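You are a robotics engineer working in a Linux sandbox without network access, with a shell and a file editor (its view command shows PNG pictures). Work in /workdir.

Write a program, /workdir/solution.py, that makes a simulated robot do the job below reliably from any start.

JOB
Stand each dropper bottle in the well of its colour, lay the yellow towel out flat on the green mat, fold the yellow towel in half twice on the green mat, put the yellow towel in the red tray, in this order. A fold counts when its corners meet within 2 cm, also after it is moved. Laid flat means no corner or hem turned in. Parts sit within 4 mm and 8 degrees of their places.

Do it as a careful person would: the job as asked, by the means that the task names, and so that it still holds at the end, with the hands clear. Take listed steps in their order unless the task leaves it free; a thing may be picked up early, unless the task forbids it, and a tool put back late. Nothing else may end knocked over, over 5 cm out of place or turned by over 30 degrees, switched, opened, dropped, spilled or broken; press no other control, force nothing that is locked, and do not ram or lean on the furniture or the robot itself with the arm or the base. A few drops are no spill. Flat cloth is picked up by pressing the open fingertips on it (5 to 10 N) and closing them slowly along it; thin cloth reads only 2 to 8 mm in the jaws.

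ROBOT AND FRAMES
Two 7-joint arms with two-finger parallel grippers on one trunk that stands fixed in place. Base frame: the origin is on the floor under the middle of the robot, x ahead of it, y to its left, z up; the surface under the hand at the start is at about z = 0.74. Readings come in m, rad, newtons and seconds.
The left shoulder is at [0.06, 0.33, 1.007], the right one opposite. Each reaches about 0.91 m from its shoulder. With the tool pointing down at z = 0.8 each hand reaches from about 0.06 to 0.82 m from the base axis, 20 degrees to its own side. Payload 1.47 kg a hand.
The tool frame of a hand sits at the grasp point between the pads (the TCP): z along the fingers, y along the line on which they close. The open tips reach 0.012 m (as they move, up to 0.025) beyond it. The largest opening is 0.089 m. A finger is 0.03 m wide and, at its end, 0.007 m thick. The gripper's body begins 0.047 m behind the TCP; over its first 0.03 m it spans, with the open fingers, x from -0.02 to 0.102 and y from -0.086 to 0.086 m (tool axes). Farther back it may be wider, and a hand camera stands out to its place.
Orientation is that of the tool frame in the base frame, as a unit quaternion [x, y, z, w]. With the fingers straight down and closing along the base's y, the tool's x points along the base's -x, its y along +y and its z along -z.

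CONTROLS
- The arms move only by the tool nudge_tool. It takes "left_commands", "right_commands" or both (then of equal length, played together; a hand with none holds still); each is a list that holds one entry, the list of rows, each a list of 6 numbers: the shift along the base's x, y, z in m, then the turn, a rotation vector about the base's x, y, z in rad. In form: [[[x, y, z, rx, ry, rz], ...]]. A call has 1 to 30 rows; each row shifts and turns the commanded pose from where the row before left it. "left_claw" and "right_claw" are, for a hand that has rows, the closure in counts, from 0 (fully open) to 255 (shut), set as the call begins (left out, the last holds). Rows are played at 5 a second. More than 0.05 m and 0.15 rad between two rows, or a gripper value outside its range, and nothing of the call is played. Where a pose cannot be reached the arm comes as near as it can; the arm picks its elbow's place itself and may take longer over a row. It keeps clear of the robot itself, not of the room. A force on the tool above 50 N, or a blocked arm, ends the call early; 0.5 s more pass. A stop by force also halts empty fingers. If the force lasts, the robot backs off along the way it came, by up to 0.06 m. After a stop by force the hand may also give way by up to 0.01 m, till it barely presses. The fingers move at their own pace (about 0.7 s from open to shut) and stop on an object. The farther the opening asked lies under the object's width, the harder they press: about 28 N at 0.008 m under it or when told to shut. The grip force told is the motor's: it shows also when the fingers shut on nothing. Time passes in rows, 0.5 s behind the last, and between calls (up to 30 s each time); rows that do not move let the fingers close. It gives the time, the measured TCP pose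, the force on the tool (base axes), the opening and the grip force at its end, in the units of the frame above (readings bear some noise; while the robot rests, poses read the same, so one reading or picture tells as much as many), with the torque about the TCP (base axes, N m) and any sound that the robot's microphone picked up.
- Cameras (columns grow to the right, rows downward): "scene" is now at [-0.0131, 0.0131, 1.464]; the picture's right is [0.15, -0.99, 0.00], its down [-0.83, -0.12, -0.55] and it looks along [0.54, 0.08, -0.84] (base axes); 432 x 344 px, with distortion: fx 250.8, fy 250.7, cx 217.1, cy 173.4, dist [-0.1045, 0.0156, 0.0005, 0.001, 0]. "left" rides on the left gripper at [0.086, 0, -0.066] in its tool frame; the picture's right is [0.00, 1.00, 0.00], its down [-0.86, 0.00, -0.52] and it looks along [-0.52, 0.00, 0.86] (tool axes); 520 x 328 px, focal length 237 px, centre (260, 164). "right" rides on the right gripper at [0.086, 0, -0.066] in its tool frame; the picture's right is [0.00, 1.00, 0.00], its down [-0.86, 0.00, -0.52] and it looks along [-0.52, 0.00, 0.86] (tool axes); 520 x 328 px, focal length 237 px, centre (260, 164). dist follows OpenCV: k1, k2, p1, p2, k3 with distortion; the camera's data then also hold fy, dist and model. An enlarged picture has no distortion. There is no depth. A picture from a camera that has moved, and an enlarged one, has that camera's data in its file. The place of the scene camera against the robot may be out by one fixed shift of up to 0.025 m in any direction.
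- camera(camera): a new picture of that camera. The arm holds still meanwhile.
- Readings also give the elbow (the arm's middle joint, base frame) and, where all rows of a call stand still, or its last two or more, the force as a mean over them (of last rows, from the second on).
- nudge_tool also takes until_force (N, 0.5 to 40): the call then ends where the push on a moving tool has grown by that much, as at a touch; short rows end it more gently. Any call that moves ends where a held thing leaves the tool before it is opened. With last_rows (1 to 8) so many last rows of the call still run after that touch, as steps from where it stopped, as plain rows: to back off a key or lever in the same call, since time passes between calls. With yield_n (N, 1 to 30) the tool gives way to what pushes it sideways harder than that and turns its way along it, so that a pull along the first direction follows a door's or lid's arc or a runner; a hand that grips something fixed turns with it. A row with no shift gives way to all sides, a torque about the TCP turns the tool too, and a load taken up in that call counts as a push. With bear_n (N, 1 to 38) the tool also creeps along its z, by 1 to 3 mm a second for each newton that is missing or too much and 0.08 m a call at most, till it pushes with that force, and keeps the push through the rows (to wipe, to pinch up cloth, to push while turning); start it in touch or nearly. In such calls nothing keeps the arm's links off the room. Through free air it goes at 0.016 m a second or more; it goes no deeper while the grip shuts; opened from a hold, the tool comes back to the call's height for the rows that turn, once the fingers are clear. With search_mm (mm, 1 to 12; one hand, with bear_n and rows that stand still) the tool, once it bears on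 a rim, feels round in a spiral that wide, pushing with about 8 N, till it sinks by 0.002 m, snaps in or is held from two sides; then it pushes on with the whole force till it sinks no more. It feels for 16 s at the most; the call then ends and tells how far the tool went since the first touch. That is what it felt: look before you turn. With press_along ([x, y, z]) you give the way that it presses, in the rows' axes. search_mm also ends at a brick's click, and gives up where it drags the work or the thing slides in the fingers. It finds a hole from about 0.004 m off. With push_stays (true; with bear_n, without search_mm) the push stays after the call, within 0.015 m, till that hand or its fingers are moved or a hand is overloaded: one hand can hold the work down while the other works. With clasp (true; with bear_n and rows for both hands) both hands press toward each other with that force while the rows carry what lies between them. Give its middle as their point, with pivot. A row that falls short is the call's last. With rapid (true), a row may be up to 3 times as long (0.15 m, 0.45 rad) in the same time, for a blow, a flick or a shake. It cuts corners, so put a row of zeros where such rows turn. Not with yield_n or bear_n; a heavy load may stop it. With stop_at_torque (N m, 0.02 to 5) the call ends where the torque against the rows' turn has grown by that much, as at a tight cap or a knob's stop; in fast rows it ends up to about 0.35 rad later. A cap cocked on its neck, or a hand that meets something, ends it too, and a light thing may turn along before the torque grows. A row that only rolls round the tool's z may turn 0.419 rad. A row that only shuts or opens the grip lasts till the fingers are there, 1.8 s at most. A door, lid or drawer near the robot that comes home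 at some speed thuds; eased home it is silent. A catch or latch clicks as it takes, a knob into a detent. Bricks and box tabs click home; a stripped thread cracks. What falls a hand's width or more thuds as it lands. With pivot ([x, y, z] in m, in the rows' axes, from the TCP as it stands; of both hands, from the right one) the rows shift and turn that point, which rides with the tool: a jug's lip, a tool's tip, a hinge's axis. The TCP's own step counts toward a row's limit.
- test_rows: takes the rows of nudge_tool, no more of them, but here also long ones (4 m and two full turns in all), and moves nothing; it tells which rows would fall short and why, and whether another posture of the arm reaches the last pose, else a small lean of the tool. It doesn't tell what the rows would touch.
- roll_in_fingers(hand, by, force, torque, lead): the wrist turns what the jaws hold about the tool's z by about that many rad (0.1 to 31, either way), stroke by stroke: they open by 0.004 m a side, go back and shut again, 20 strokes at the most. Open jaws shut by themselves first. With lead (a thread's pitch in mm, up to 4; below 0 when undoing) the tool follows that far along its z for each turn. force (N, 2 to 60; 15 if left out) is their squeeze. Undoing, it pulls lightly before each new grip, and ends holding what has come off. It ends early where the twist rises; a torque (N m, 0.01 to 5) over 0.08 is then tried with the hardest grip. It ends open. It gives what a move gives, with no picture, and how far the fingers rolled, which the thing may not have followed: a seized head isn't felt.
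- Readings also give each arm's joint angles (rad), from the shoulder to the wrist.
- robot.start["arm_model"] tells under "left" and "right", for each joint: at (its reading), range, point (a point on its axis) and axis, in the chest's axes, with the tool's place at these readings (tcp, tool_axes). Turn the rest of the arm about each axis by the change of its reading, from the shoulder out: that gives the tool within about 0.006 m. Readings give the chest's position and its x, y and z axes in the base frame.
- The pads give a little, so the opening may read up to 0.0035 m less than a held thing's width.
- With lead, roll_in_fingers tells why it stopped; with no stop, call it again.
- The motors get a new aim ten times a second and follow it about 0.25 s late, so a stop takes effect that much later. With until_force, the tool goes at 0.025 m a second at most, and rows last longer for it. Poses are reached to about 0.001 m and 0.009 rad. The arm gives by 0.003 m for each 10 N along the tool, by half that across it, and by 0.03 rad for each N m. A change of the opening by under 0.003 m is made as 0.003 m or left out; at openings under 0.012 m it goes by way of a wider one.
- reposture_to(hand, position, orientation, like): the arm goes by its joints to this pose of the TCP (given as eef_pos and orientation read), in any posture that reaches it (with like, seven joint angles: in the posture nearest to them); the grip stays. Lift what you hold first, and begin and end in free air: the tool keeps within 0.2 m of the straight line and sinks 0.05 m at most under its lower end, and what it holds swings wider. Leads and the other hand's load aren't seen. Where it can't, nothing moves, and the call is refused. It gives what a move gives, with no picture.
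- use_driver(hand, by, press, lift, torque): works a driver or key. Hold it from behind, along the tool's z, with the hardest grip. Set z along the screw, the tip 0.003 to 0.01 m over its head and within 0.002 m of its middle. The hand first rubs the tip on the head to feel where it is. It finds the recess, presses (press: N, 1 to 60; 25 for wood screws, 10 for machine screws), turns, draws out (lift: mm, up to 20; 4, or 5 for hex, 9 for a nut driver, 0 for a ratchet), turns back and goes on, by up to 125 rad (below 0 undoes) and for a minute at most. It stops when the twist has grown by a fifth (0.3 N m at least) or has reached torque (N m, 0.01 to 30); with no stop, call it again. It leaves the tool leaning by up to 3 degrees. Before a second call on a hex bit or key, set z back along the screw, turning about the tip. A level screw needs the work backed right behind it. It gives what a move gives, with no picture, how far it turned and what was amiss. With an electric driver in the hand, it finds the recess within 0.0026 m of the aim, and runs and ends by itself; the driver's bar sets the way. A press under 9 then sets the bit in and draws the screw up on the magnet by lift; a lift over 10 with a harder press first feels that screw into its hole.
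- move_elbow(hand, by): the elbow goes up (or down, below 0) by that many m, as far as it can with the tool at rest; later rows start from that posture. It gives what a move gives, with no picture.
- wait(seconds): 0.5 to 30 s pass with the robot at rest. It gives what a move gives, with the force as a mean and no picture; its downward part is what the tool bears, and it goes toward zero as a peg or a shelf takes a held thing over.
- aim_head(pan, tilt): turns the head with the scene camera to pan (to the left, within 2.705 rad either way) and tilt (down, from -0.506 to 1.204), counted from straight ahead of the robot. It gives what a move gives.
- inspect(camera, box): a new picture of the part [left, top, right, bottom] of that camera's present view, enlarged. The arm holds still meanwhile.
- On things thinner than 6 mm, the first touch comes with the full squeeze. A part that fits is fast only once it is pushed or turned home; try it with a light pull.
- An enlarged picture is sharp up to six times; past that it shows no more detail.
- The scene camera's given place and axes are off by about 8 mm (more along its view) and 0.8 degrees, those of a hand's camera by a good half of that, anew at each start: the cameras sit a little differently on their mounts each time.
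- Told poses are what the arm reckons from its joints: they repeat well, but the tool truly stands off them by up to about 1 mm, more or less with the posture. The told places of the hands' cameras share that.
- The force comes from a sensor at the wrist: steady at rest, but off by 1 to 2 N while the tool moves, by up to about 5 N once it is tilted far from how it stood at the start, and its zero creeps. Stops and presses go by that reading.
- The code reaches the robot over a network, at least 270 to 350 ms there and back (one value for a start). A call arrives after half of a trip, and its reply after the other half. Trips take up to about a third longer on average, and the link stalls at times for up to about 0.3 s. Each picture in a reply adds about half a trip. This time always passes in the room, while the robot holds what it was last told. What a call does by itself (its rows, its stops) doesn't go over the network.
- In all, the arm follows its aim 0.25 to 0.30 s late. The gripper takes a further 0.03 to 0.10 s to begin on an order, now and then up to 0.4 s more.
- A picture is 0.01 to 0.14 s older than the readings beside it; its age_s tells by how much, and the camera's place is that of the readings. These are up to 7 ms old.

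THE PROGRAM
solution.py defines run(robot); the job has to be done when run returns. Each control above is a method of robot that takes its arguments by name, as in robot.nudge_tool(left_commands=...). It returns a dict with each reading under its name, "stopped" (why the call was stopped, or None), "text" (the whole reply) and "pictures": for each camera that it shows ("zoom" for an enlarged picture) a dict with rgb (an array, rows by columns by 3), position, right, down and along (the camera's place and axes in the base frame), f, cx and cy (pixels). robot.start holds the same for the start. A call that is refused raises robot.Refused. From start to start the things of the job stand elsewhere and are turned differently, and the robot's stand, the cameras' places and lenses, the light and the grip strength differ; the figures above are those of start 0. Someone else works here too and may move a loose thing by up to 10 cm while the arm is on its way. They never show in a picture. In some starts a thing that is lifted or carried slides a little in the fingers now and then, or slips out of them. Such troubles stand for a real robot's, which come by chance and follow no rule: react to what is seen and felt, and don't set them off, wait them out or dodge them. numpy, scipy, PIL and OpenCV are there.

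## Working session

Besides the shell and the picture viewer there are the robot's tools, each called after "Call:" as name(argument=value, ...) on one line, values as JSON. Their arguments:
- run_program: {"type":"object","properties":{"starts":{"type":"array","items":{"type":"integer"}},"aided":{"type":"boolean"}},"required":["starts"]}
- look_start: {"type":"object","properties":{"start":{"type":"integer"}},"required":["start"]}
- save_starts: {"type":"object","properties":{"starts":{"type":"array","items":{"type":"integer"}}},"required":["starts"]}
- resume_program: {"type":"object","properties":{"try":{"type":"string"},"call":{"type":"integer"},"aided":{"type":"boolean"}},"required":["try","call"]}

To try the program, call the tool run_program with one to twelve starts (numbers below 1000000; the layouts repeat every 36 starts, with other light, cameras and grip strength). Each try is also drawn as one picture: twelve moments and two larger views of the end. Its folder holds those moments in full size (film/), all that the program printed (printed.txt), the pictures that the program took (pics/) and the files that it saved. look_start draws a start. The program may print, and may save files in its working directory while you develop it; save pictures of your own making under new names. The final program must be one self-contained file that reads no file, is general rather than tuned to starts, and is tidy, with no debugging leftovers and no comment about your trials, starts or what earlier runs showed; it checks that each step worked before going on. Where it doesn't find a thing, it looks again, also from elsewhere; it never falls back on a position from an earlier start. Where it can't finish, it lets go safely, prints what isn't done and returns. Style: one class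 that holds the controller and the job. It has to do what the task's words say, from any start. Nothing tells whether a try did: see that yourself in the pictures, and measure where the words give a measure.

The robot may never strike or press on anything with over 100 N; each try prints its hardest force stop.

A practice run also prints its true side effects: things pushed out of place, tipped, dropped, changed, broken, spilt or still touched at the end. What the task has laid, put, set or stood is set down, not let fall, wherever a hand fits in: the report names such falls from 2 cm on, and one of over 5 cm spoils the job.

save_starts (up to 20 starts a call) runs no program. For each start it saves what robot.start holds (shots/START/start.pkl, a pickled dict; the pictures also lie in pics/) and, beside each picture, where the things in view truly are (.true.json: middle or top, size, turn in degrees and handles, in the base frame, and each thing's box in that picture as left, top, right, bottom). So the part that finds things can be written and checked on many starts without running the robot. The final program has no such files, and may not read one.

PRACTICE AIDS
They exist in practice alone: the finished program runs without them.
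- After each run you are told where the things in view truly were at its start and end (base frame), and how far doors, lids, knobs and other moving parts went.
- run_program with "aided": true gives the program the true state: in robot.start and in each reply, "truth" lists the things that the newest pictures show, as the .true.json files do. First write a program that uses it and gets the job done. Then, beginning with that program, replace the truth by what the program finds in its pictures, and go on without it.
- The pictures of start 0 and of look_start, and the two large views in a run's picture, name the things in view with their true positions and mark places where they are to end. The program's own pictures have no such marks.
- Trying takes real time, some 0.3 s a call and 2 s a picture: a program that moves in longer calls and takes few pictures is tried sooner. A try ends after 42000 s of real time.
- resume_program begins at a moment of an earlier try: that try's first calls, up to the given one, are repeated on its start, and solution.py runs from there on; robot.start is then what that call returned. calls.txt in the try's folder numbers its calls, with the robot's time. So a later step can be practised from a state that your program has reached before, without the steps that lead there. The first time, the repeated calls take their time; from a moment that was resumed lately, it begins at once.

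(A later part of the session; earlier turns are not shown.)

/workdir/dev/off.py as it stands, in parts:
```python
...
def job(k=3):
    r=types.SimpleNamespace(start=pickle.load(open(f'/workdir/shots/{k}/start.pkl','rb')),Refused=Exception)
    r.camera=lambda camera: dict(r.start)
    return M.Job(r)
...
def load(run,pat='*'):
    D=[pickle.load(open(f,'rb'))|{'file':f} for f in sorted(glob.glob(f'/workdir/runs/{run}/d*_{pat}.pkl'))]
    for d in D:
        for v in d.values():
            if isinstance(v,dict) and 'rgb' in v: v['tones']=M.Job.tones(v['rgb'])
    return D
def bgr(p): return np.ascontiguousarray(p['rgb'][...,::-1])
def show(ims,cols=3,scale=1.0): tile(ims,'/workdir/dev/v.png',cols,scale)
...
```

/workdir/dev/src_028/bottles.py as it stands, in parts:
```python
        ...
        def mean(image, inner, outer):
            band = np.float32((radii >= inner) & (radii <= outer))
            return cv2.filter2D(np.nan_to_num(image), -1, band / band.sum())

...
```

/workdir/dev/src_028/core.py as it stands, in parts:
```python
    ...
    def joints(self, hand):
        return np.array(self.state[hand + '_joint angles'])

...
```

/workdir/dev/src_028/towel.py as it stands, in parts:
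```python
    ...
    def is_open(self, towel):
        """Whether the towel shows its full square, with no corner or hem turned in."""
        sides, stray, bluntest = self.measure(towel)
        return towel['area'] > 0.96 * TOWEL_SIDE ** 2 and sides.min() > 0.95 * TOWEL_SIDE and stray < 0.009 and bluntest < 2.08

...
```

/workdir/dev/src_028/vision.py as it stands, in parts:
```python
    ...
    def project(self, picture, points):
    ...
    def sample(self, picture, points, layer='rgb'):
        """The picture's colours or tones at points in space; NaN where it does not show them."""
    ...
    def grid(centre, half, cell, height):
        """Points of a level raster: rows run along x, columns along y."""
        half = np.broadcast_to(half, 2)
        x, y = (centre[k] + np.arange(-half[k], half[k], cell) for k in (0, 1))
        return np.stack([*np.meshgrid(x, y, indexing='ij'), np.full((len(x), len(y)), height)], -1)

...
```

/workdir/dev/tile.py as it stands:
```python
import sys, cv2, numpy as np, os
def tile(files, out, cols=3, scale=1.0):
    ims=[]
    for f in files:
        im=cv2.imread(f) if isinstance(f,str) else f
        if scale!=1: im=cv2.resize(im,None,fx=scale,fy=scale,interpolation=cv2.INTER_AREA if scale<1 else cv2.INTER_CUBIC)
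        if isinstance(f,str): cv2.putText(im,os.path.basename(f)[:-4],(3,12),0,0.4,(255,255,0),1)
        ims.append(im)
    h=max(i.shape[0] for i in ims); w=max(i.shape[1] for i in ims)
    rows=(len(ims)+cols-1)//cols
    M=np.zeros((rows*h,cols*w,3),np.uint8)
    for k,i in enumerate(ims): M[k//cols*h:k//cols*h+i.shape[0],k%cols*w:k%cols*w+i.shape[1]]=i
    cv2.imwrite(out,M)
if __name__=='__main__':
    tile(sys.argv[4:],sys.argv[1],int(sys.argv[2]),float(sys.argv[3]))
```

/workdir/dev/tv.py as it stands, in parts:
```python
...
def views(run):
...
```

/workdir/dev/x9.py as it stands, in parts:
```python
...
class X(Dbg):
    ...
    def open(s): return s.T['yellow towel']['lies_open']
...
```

```bash
cd /workdir; cat src/vision.py; cat dev/tv.py
```

```text
    # ----------------------------------------------------------------- vision

    def shoot(self, camera, box=None):
        """A new picture, with its camera's told frame (right, down, along, place)."""
        if box is None:
            picture = self.call('camera', camera=camera)['pictures'][camera]
        else:
            picture = self.call('inspect', camera=camera, box=[int(v) for v in box])['pictures']['zoom']
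        told = np.eye(4)
        told[:3, :3] = Rotation.from_matrix(
            np.column_stack([picture[key] for key in ('right', 'down', 'along')])).as_matrix()
        told[:3, 3] = picture['position']
        return dict(picture, told=told, camera=camera, tones=self.tones(picture['rgb']))

    def eye(self, picture):
        """Where the picture's camera truly stood."""
        return picture['told'] @ self.mount.get(picture['camera'], np.eye(4))

    def project(self, picture, points):
        eye = self.eye(picture)
        local = (np.asarray(points) - eye[:3, 3]) @ eye[:3, :3]
        flat = local[..., :2] / np.maximum(local[..., 2:], 1e-3)
        if 'dist' in picture:
            radius = np.minimum((flat ** 2).sum(-1, keepdims=True), 3.0)
            flat = flat * (1 + picture['dist'][0] * radius + picture['dist'][1] * radius ** 2)
        return flat * picture['f'] + [picture['cx'] - 0.5, picture['cy'] - 0.5]

    def cast(self, picture, pixels, height):
        """Where the rays through pixels of an undistorted picture meet a level plane."""
        eye = self.eye(picture)
        flat = (np.asarray(pixels, float) - [picture['cx'] - 0.5, picture['cy'] - 0.5]) / picture['f']
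        rays = np.concatenate([flat, np.ones(flat.shape[:-1] + (1,))], -1) @ eye[:3, :3].T
        return eye[:3, 3] + rays * (height - eye[2, 3]) / rays[..., 2:]

    def sample(self, picture, points, layer='rgb'):
        """The picture's colours or tones at points in space; NaN where it does not show them."""
        image = np.asarray(picture[layer], np.float32)
        pixels = self.project(picture, points).astype(np.float32)
        grid = pixels.reshape(-1, pixels.shape[-2], 2)
        values = cv2.remap(image, grid[..., 0], grid[..., 1], cv2.INTER_LINEAR,
                           borderMode=cv2.BORDER_CONSTANT, borderValue=(np.nan,) * 4)
        return values.reshape(pixels.shape[:-1] + image.shape[2:])

    @staticmethod
    def tones(colours):
        """Colours in a form to which light and shade matter little."""
        logs = np.log(np.maximum(np.float32(colours), 0) + 8)
        return logs - 0.65 * logs.mean(-1, keepdims=True)

    def in_sight(self, picture, points):
        """Which points a hand camera's plain picture shows clear of its rim and the open fingers."""
        u, v = np.moveaxis(self.project(picture, points) - [picture['cx'], picture['cy']], -1, 0)
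        return ((np.abs(u) < picture['cx'] - 4) & (np.abs(v) < picture['cy'] - 4)
                & ((v < 0.18 * picture['f']) | (np.abs(u) < 0.3 * picture['f'])))

    @staticmethod
    def grid(centre, half, cell, height):
        """Points of a level raster: rows run along x, columns along y."""
        half = np.broadcast_to(half, 2)
        x, y = (centre[k] + np.arange(-half[k], half[k], cell) for k in (0, 1))
        return np.stack([*np.meshgrid(x, y, indexing='ij'), np.full((len(x), len(y)), height)], -1)

    def vantage(self, target, distance, yaw, tilt):
        """The tool pose whose camera has the target in the clear part of its view."""
        pose = self.frame(target, yaw, tilt)
        sight = np.array([-np.sin(SIGHT), 0, np.cos(SIGHT)])
        return self.moved(pose, -pose[:3, :3] @ (CAMERA_AT + distance * sight))

    def look_at(self, hand, target, distance, yaws=(0.0,), tilts=(SIGHT,)):
        """Aims a hand's camera, preferring the yaws and tilts named first."""
        choices = list(product(enumerate(yaws), enumerate(tilts)))
        poses = [self.vantage(target, distance, yaw, tilt) for (_, yaw), (_, tilt) in choices]
        return self.travel(hand, poses, [0.4 * (i + j) for (i, _), (j, _) in choices], opening=JAW_SPAN)

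    def enlarge(self, hand, points):
        """An enlarged picture of the part of a hand camera's view that holds the points."""
        lens = self.lens[hand]
        told = self.pose(hand) @ lens['told']
        pixels = self.project(dict(lens, told=told), points).reshape(-1, 2)
        size = np.array(lens['rgb'].shape[1::-1])
        half = size * np.clip((np.ptp(pixels, axis=0) / size).max() / 2, 1 / 12, 1 / 2)
        middle = np.clip((pixels.min(0) + pixels.max(0)) / 2, half, size - half)
        return self.shoot(hand, [*(middle - half), *(middle + half)])

    def read_lens(self, hand):
        """A hand camera's data, with its told frame in the tool's."""
        picture = self.shoot(hand)
        return dict(picture, told=np.linalg.inv(self.pose(hand)) @ picture['told'])
"towel views of runs: python3 tv.py run k k k"
from off import *
def views(run):
    D=load(run); out=[]; j=job(int(run.split('start')[1])%36)
    for i,d in enumerate(D):
        if 'towel' not in d: continue
        j.mat,j.mat_size,j.mat_yaw,j.mat_z,j.wall_y=d['geo']; j.mount=d['mount']; t=d['towel']; T=d['truth'].get('yellow towel',{})
        marks=next((e['marks'] for e in D[i+1:i+3] if 'marks' in e),[])
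        c=j.mat if np.abs(t['middle']-j.mat).max()<0.08 else t['middle']
        out.append(draw(j,t,T.get('own_corners'),c,0.21,marks,f"{run[4:]} #{len(out)} n{d['n']} {T.get('lies_open')} A{t['area']:.3f}"))
    return out
if __name__=='__main__':
    R=[views(f'{sys.argv[1]}_start{k}') for k in sys.argv[2:]]; n=max(map(len,R))
    if len(R)==1: show(R[0],min(n,4),0.9)
    else: show([im for r in R for im in r+[r[0]*0]*(n-len(r))],n,min(1,1800/420/n))
```

```bash
cd /workdir/dev; python3 - <<'E'
from off import *
ims=[]
for k in (0,1,4,17,18,24):
    for d in load(f'028_start{k}','side'):
        j=job(k); j.mount=d['mount']; im=bgr(d['pic']); C=np.array(d['truth']['yellow towel']['own_corners'])
        for i,p in enumerate(j.project(d['pic'],C)): cv2.circle(im,tuple(int(v) for v in p),3,(0,0,255),1); cv2.putText(im,'abcd'[i],(int(p[0])+4,int(p[1])),0,0.45,(0,0,255),1)
        cv2.putText(im,str(k),(3,14),0,0.5,(255,255,255),1); ims.append(im)
    print(k,C.tolist())
show(ims,4,0.9)
E
```

```text
0 [[0.619, 0.055, 0.744], [0.611, 0.059, 0.763], [0.62, 0.074, 0.745], [0.615, 0.072, 0.743]]
1 [[0.622, 0.067, 0.748], [0.624, 0.06, 0.748], [0.618, 0.057, 0.743], [0.615, 0.068, 0.745]]
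4 [[0.637, 0.117, 0.749], [0.647, 0.108, 0.747], [0.641, 0.103, 0.744], [0.638, 0.111, 0.743]]
17 [[0.642, 0.065, 0.744], [0.649, 0.046, 0.745], [0.646, 0.062, 0.75], [0.645, 0.064, 0.745]]
18 [[0.697, 0.065, 0.743], [0.699, 0.067, 0.747], [0.7, 0.062, 0.749], [0.693, 0.054, 0.743]]
24 [[0.619, 0.093, 0.743], [0.623, 0.102, 0.753], [0.614, 0.111, 0.743], [0.61, 0.11, 0.743]]
```

View /workdir/dev/v.png

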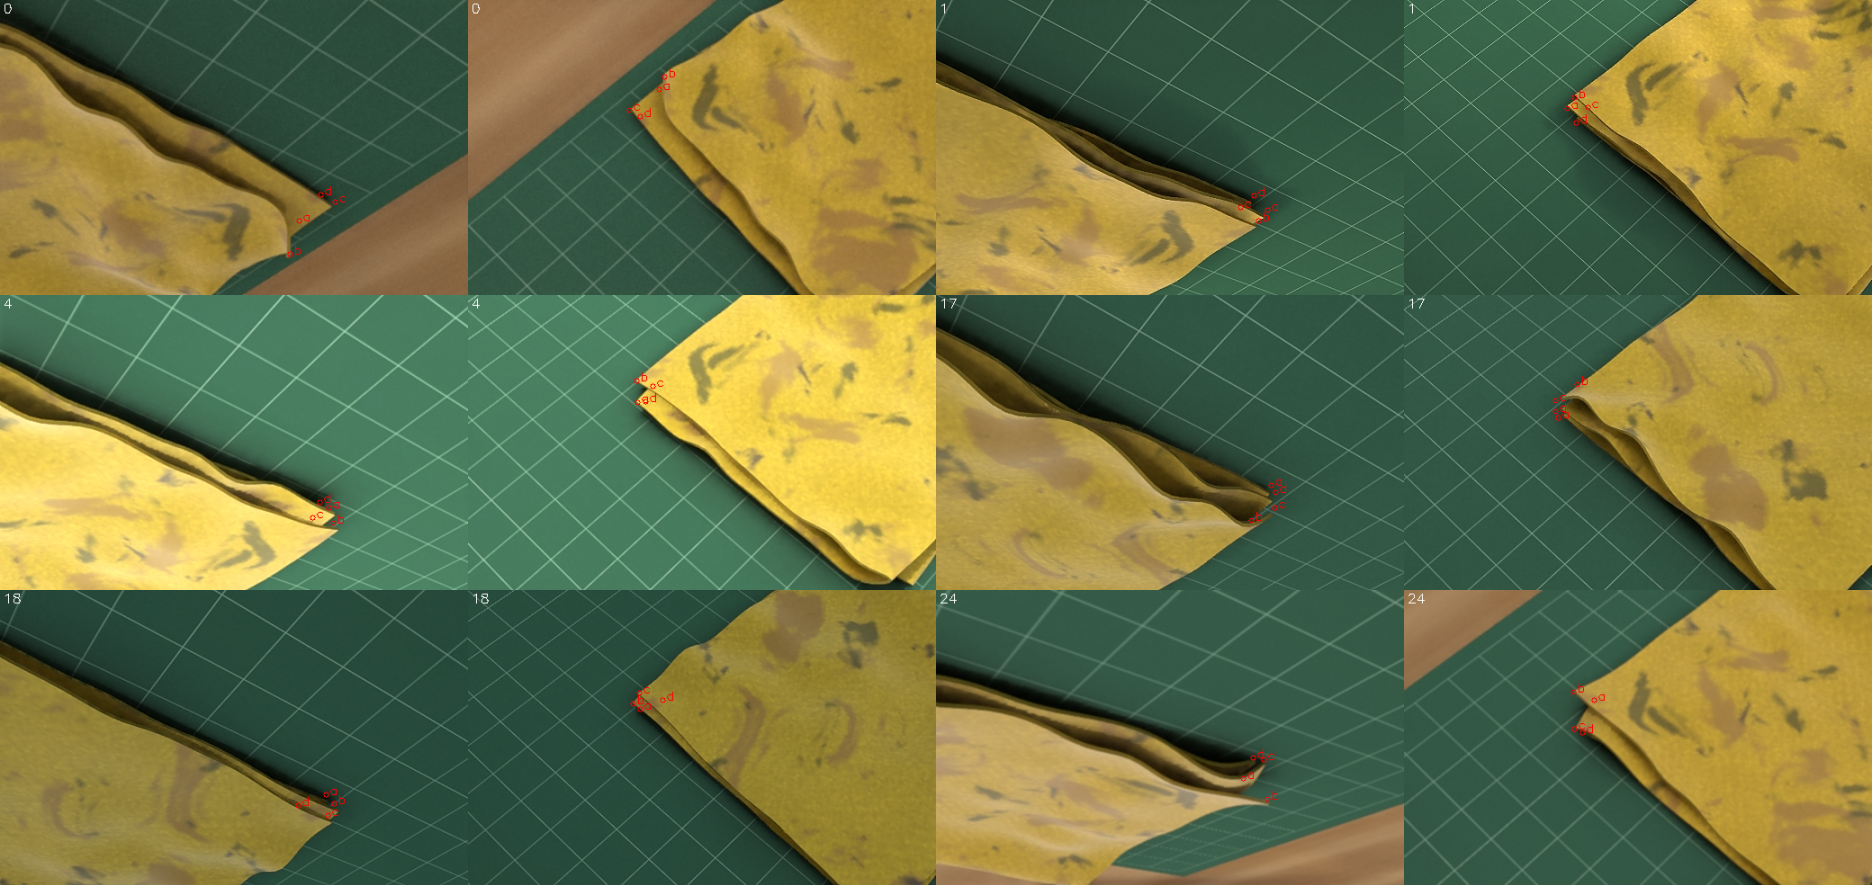

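```bash
cd /workdir/dev; python3 - <<'E'
from off import *
rows=[[],[],[]]
for k in (0,1,4,17,18,24):
    D=load(f'028_start{k}'); j=job(k)
    i=next(i for i,d in enumerate(D) if d['file'].endswith('side.pkl'))
    half=[d for d in D[:i] if 'towel' in d][-2]; a=D[i-1]; b=next(d for d in D[i:] if 'towel' in d)
    for r,d in zip(rows,(half,a,b)):
        j.mat,j.mat_size,j.mat_yaw,j.mat_z,j.wall_y=d['geo']; j.mount=d['mount']; t=d['towel']
        h=0.16 if d is half else 0.125; c=t['middle']; cell=2*h/330
        pts=j.grid(c,h,cell,j.mat_z+0.004); im=np.nan_to_num(j.sample(t['picture'],pts))[::-1,::-1,::-1].astype(np.uint8).copy()[:330,:330].copy(); n=330
        P=lambda p: (int(round(n-1-(p[1]-pts[0,0,1])/cell)),int(round(n-1-(p[0]-pts[0,0,0])/cell)))
        for q,p in enumerate(d['truth']['yellow towel']['own_corners']): cv2.circle(im,P(p),2,(0,0,255),1); cv2.putText(im,'abcd'[q],P(np.array(p[:2])+[0,-.004]),0,0.4,(255,0,0),1)
        cv2.putText(im,str(k),(3,14),0,0.5,(255,255,255),1); r.append(im)
show(sum(rows,[]),6,1.0)
E
```

```text
(no output)
```

View /workdir/dev/v.png

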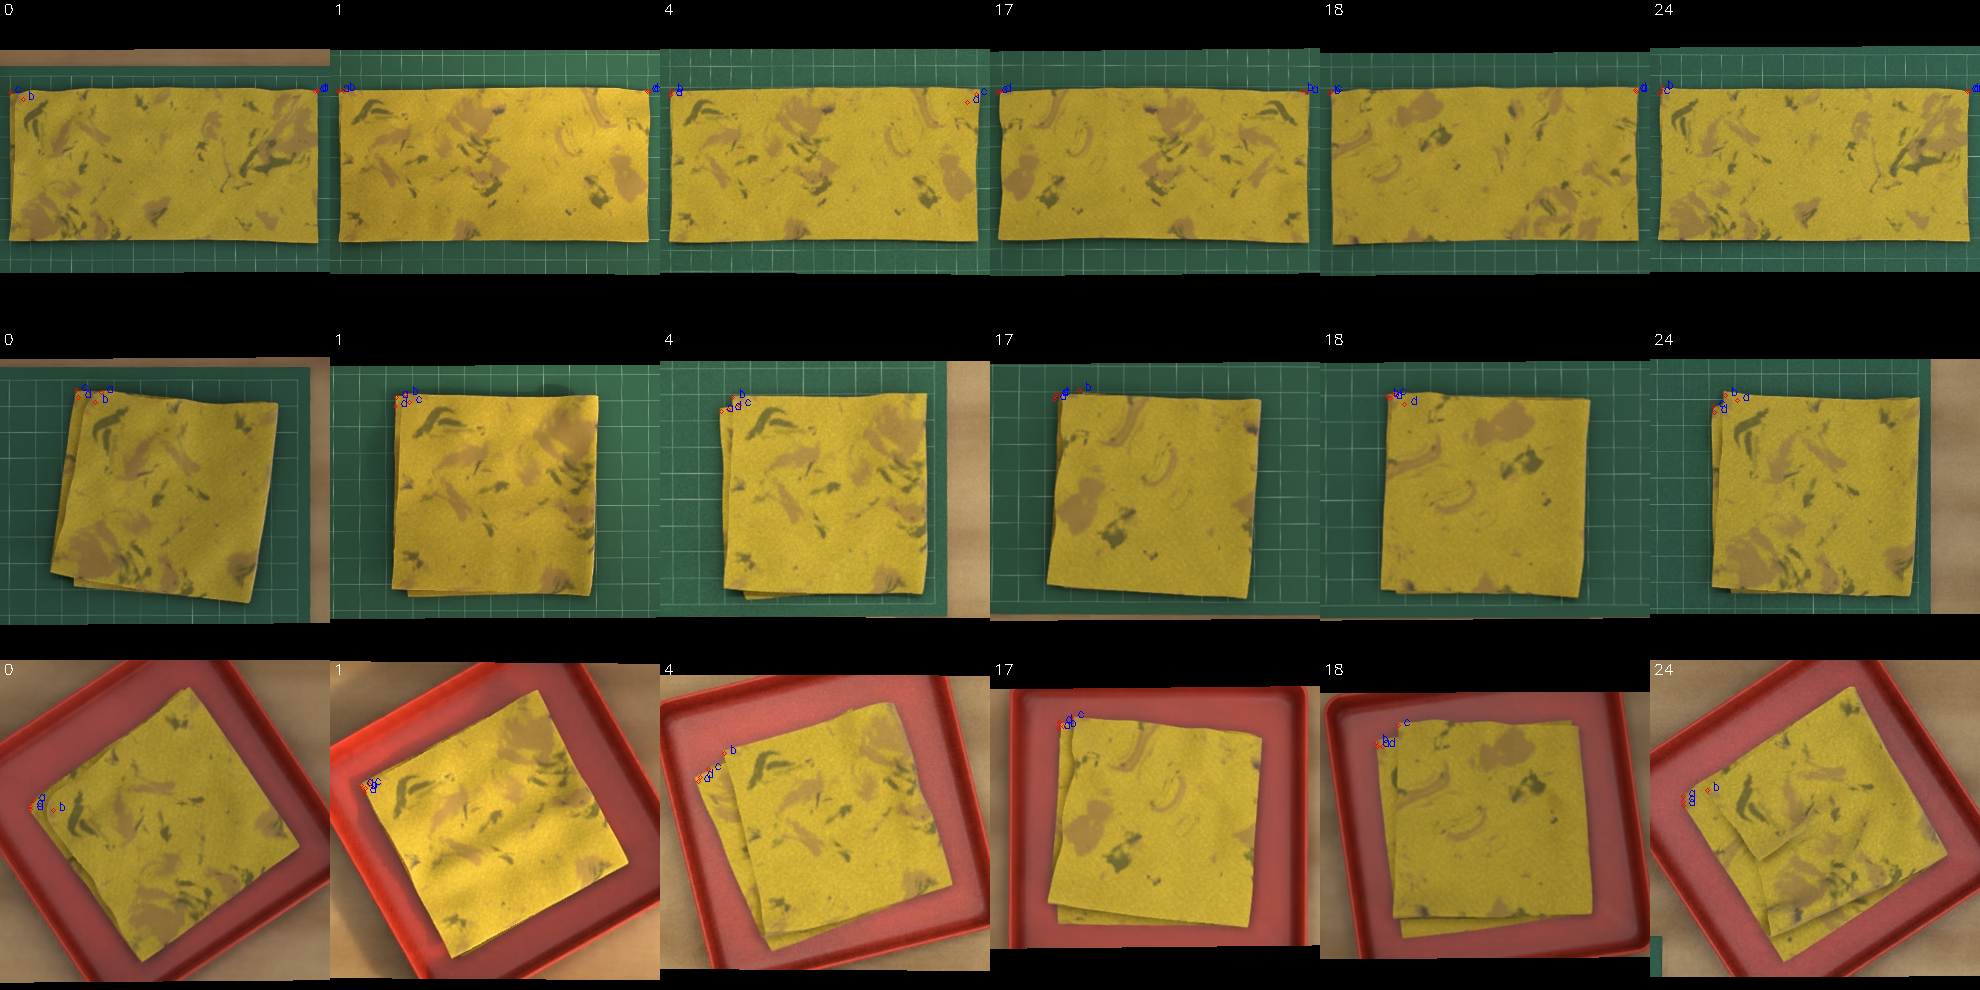

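```bash
cd /workdir/dev; python3 - <<'E'
from off import *
ims=[]
for k in (0,4,18,24):
    D=load(f'028_start{k}'); j=job(k)
    i=next(i for i,d in enumerate(D) if d['file'].endswith('side.pkl'))
    b=next(d for d in D[i:] if 'towel' in d); im=bgr(b['towel']['picture']); ims.append(cv2.resize(im,None,fx=1.6,fy=1.6,interpolation=cv2.INTER_CUBIC))
    print(k,im.shape,b['truth']['yellow towel']['own_corners'])
show(ims,2,1.0)
E
cd /workdir; python3 - <<'E'
import numpy as np
from numpy import array, float64
for k,a in ((1,203),(4,489),(17,429),(18,279),(24,461),(0,371)):
    print(k,end=' ')
    for l in open(f'/workdir/runs/028_start{k}/joints.txt'):
        n,c,o,kw=eval(l)
        if a<n<=a+14 and c=='nudge_tool': print(f"{o['right_width']*1000:.1f}/{o['right_ft_force'][2]:.0f}",end=' ')
    print()
E
```

```text
0 (328, 520, 3) [[0.717, -0.152, 0.747], [0.709, -0.167, 0.764], [0.712, -0.15, 0.749], [0.71, -0.15, 0.748]]
4 (328, 520, 3) [[0.869, -0.112, 0.756], [0.89, -0.132, 0.75], [0.878, -0.12, 0.747], [0.872, -0.114, 0.745]]
18 (328, 520, 3) [[0.958, -0.212, 0.746], [0.961, -0.211, 0.75], [0.974, -0.228, 0.75], [0.958, -0.216, 0.745]]
24 (328, 520, 3) [[0.797, -0.073, 0.745], [0.801, -0.091, 0.755], [0.793, -0.073, 0.745], [0.79, -0.073, 0.746]]
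1 42.8/0 42.8/1 43.9/10 36.1/11 28.1/8 17.7/8 12.9/7 6.0/11 3.7/-0 3.7/0 3.7/1 34.7/1 34.5/-0 88.8/0 
4 42.9/1 42.9/1 43.5/10 35.9/11 27.3/9 18.4/9 12.4/8 10.8/9 10.5/1 10.5/1 10.5/1 35.1/1 35.1/1 88.8/1 
17 42.8/-0 42.8/-0 43.9/10 36.0/10 27.9/9 17.7/6 11.2/8 6.1/10 3.7/-0 3.7/-0 3.7/-0 34.7/-0 34.7/-0 88.4/-0 
18 42.4/-0 42.4/-0 42.8/9 35.9/11 27.9/8 19.5/8 10.7/7 6.7/11 4.4/-0 4.4/-0 4.4/-0 35.3/-0 35.3/-0 
24 43.2/0 43.2/0 44.4/10 36.8/14 30.0/15 18.0/0 9.2/5 4.4/11 3.2/-0 3.2/0 3.2/1 35.2/1 35.2/0 88.8/0 
0 43.3/0 43.3/0 44.1/10 36.5/11 26.2/9 17.5/9 14.1/7 7.6/11 4.2/-0 4.2/-0 4.6/3 35.3/-0 35.3/-0 88.9/-2 
```

View /workdir/dev/v.png

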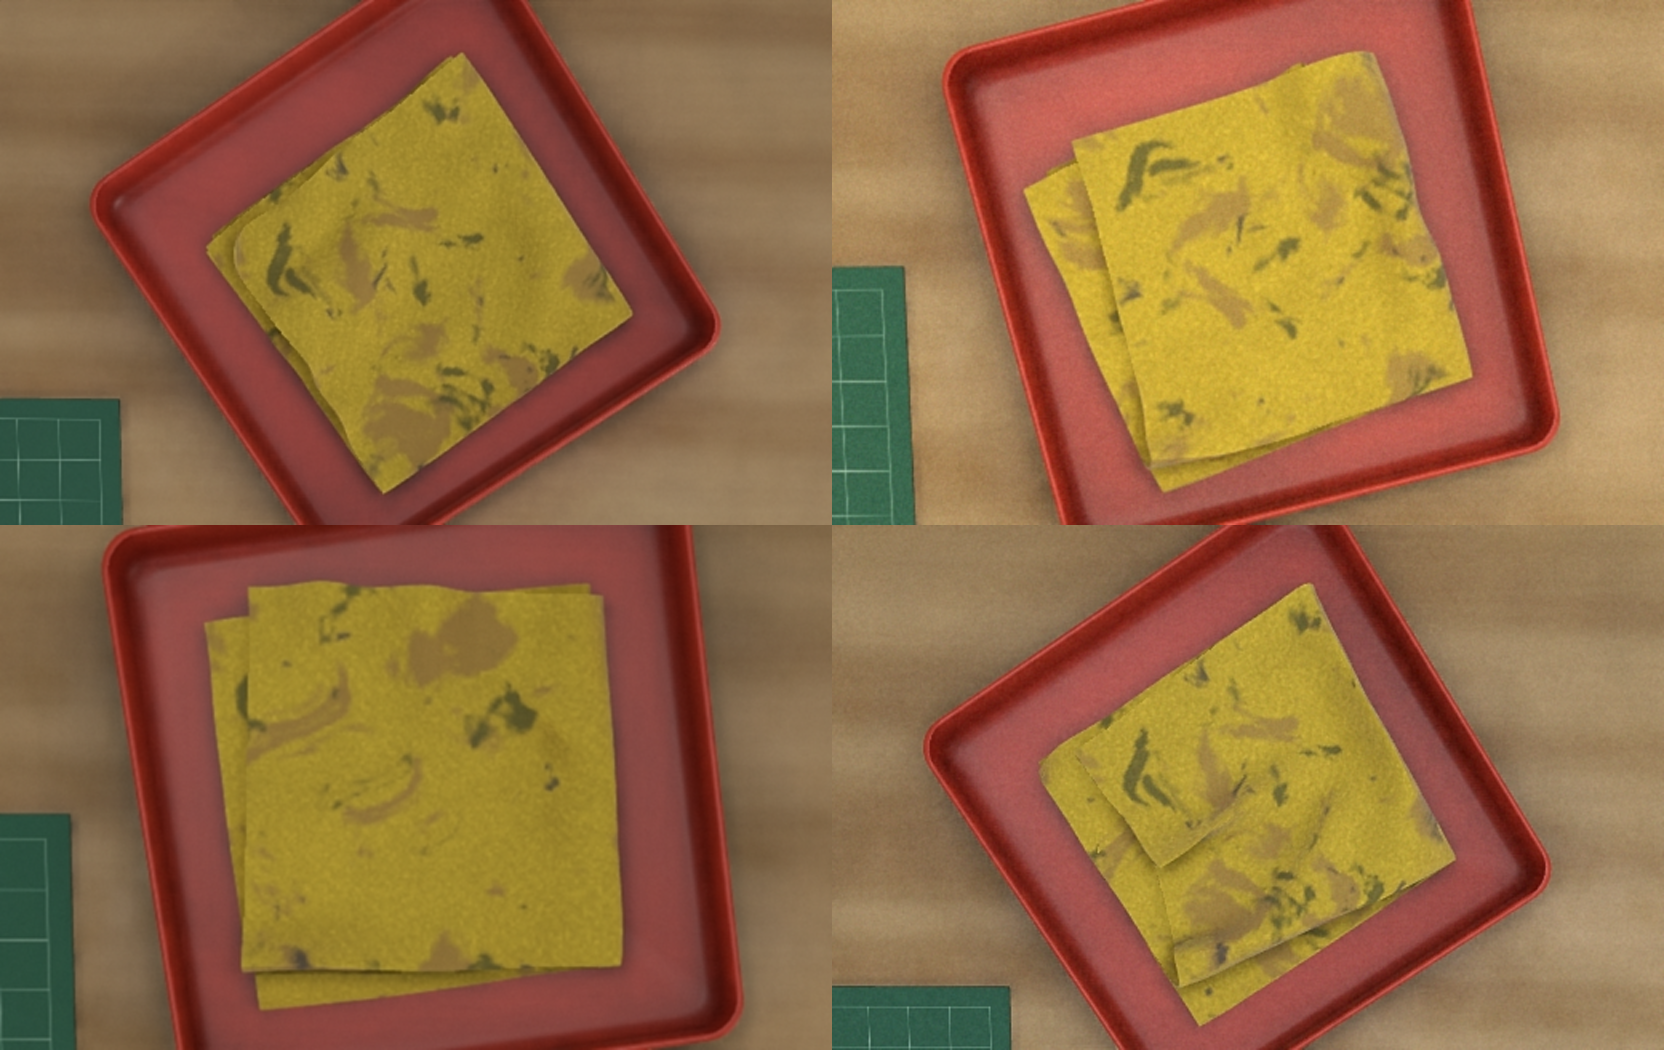

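```bash
cd /workdir/dev; python3 - <<'E'
from off import *
ims=[]
for k in (0,1,4,17,18,24):
    D=load(f'028_start{k}','grip')
    for d in D[2:4]:
        im=bgr(d['pic']); cv2.putText(im,str(k),(3,14),0,0.5,(255,255,255),1); ims.append(im)
show(ims,4,0.95)
E
```

```text
(no output)
```

View /workdir/dev/v.png

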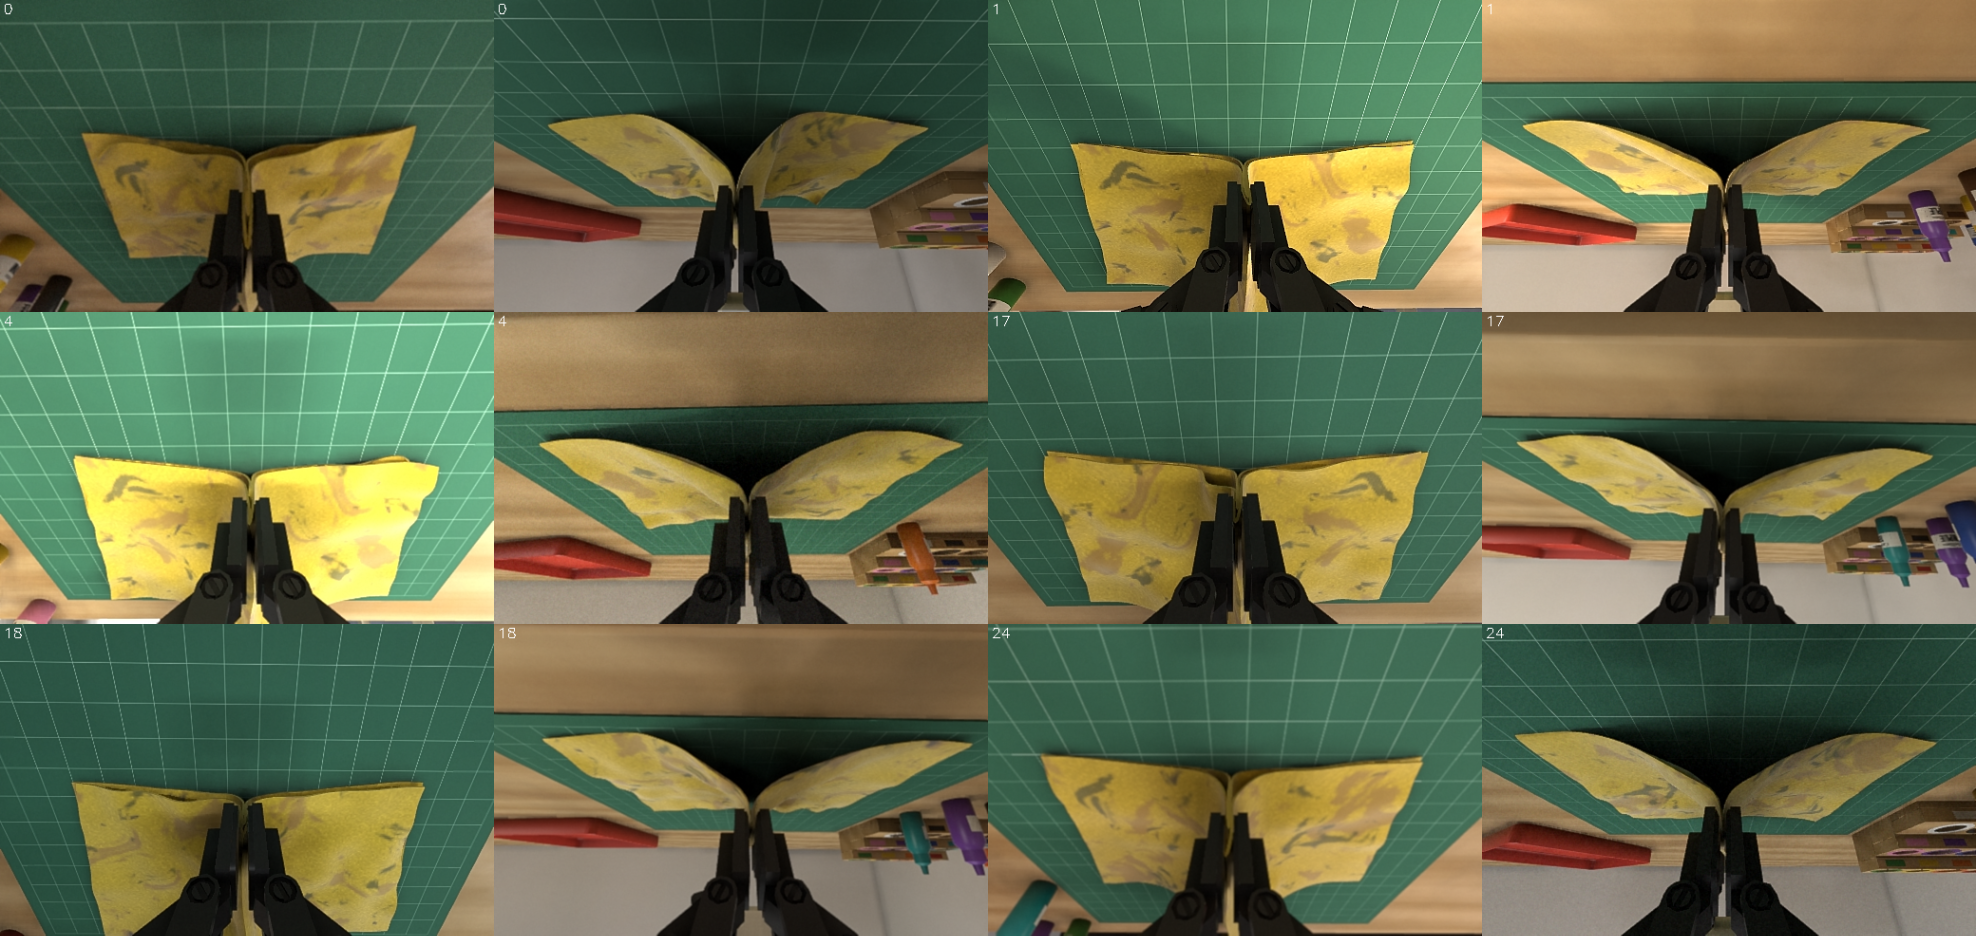

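```bash
cd /workdir/dev; python3 - <<'E'
from off import *
for k in (0,1,4,17,18,22,24):
    D=load(f'028_start{k}'); g=[i for i,d in enumerate(D) if d['file'].endswith('grip.pkl')]
    half=np.array(D[g[2]-1]['truth']['yellow towel']['own_corners']); mid=np.array(D[g[3]]['truth']['yellow towel']['own_corners']); q=np.array(D[g[3]+1]['truth']['yellow towel']['own_corners'])
    flat=np.array(D[g[0]-1]['truth']['yellow towel']['own_corners'])
    # order: near-left (top of half), far-left, far-right, near-right(top)
    c=flat.mean(0); key=lambda sx,sy: int(np.argmax(sx*(flat[:,0]-c[0])+sy*(flat[:,1]-c[1])))
    o=[key(1,1),key(-1,1),key(-1,-1),key(1,-1)]
    mm=lambda v: np.round(v*1000).astype(int).tolist()
    print(k,'half L',mm(half[o[0]]-half[o[1]]),'R',mm(half[o[3]]-half[o[2]]),'| grip L',mm(mid[o[0]]-mid[o[1]]),'R',mm(mid[o[3]]-mid[o[2]]),'| laid',[mm(q[i]-q[o[2]]) for i in o])
E
```

```text
0 half L [-6, -13, 15] R [1, -2, 1] | grip L [-10, -11, 16] R [0, 4, 1] | laid [[-4, -13, 20], [5, 2, 2], [0, 0, 0], [4, -17, 1]]
1 half L [1, -5, 1] R [0, -2, 2] | grip L [0, -6, 0] R [-2, 0, 2] | laid [[9, -8, 3], [7, -1, 3], [0, 0, 0], [3, -11, -2]]
4 half L [4, -1, 1] R [8, -8, 4] | grip L [2, -2, 1] R [9, -7, 3] | laid [[9, -3, 4], [-1, 6, 6], [0, 0, 0], [3, -8, 1]]
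17 half L [-1, 3, 2] R [2, 5, 0] | grip L [-3, 1, 1] R [1, 5, 1] | laid [[4, -3, 6], [3, -1, 1], [0, 0, 0], [7, -19, 1]]
18 half L [2, -2, 1] R [1, 1, 4] | grip L [0, -4, 2] R [-1, 2, 5] | laid [[3, -3, 6], [2, 2, 4], [0, 0, 0], [-4, -11, 0]]
22 half L [1, 5, 3] R [0, 3, 8] | grip L [-2, 5, 1] R [-1, 3, 8] | laid [[12, -10, 10], [12, -12, 8], [0, 0, 0], [3, -14, -5]]
24 half L [5, -3, 4] R [0, -2, 2] | grip L [2, -4, 5] R [-2, -1, 2] | laid [[13, -8, 10], [4, 1, 0], [0, 0, 0], [9, -17, 0]]
```

```bash
cd /workdir/dev
cat > tw.py <<'E'
"near-flat views: python3 tw.py run k k .."
from off import *
ims=[]
for k in sys.argv[2:]:
    D=load(f'{sys.argv[1]}_start{k}'); j=job(int(k)%36)
    for i,d in enumerate(D):
        if 'towel' not in d or d['towel']['area']<0.083: continue
        j.mat,j.mat_size,j.mat_yaw,j.mat_z,j.wall_y=d['geo']; j.mount=d['mount']; t=d['towel']; T=d['truth'].get('yellow towel',{})
        C=np.array(T['own_corners']); c=t['middle']; h=0.175
        pts=j.grid(c,h,0.001,j.mat_z+0.002); im=np.nan_to_num(j.sample(t['picture'],pts))[::-1,::-1,::-1].astype(np.uint8)[:350,:350].copy(); n=350
        P=lambda p: (int(round(n-1-(p[1]-pts[0,0,1])*1000)),int(round(n-1-(p[0]-pts[0,0,0])*1000)))
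        for q,p in enumerate(C): cv2.circle(im,P(p),2,(0,0,255),1); cv2.putText(im,'abcd'[q]+str(round((p[2]-.742)*1000)),P(c+(p[:2]-c)*0.85+[0,0.01]),0,0.4,(255,0,0),1)
        cv2.putText(im,f"{k} n{d['n']} {T['lies_open']} {'OPEN' if j.is_open(t) else ''}",(3,12),0,0.45,(255,255,255),1); ims.append(im)
show(ims,6,0.95)
E
python3 tw.py 028 0 3 4 24
```

```text
(no output)
```

View /workdir/dev/v.png

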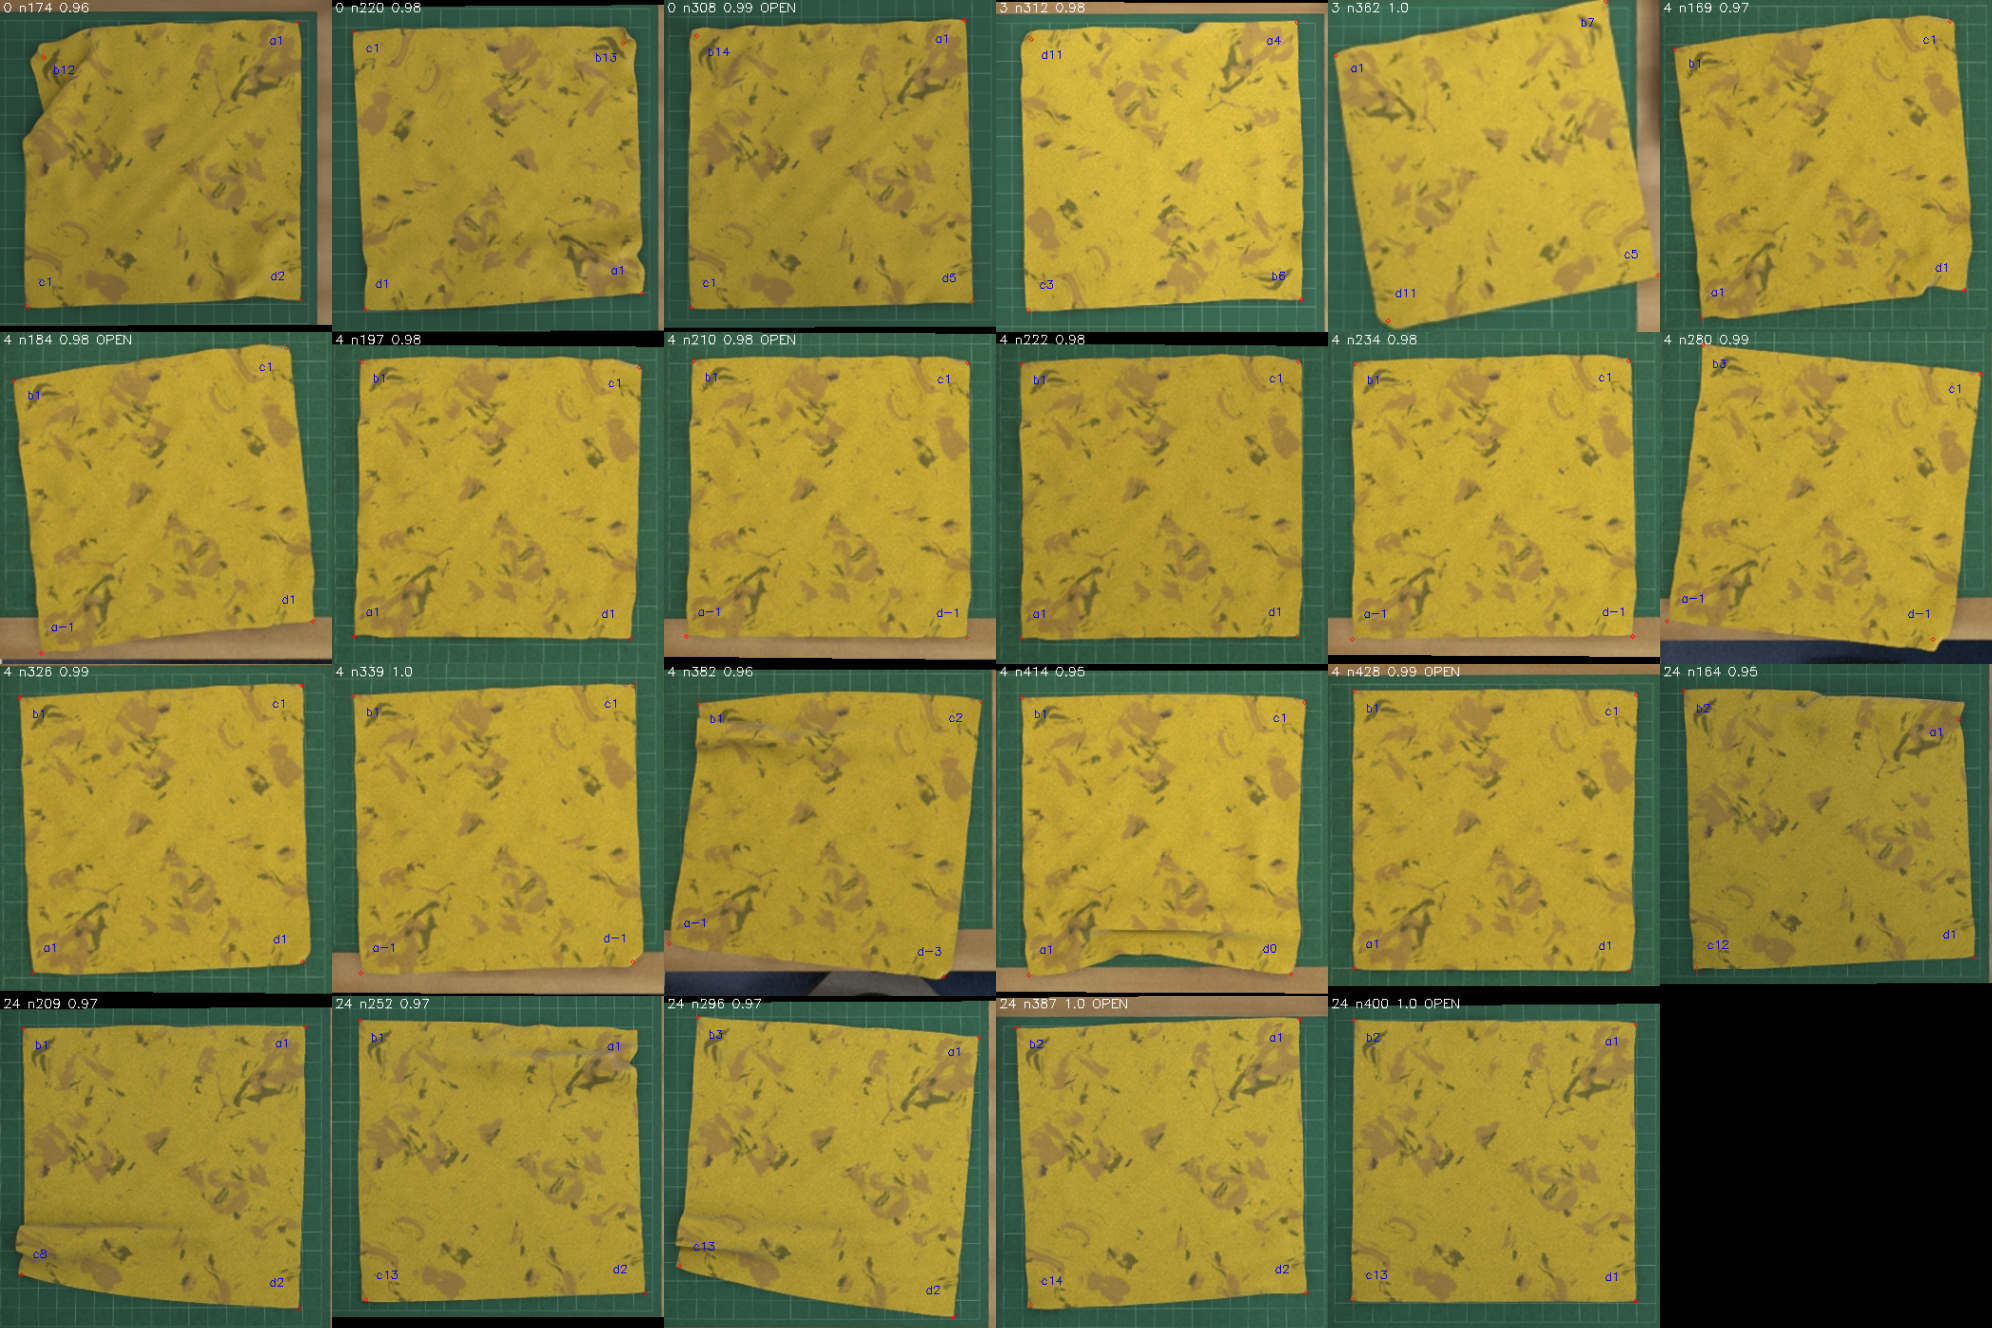

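```bash
cd /workdir/dev; python3 - <<'E'
from tv import *
R=[views(f'028_start{k}') for k in (3,22,13)]
ims=[]
for r,n in zip(R,(10,7,6)): ims+=r[:n]
show(ims,6,0.78)
E
```

```text
(no output)
```

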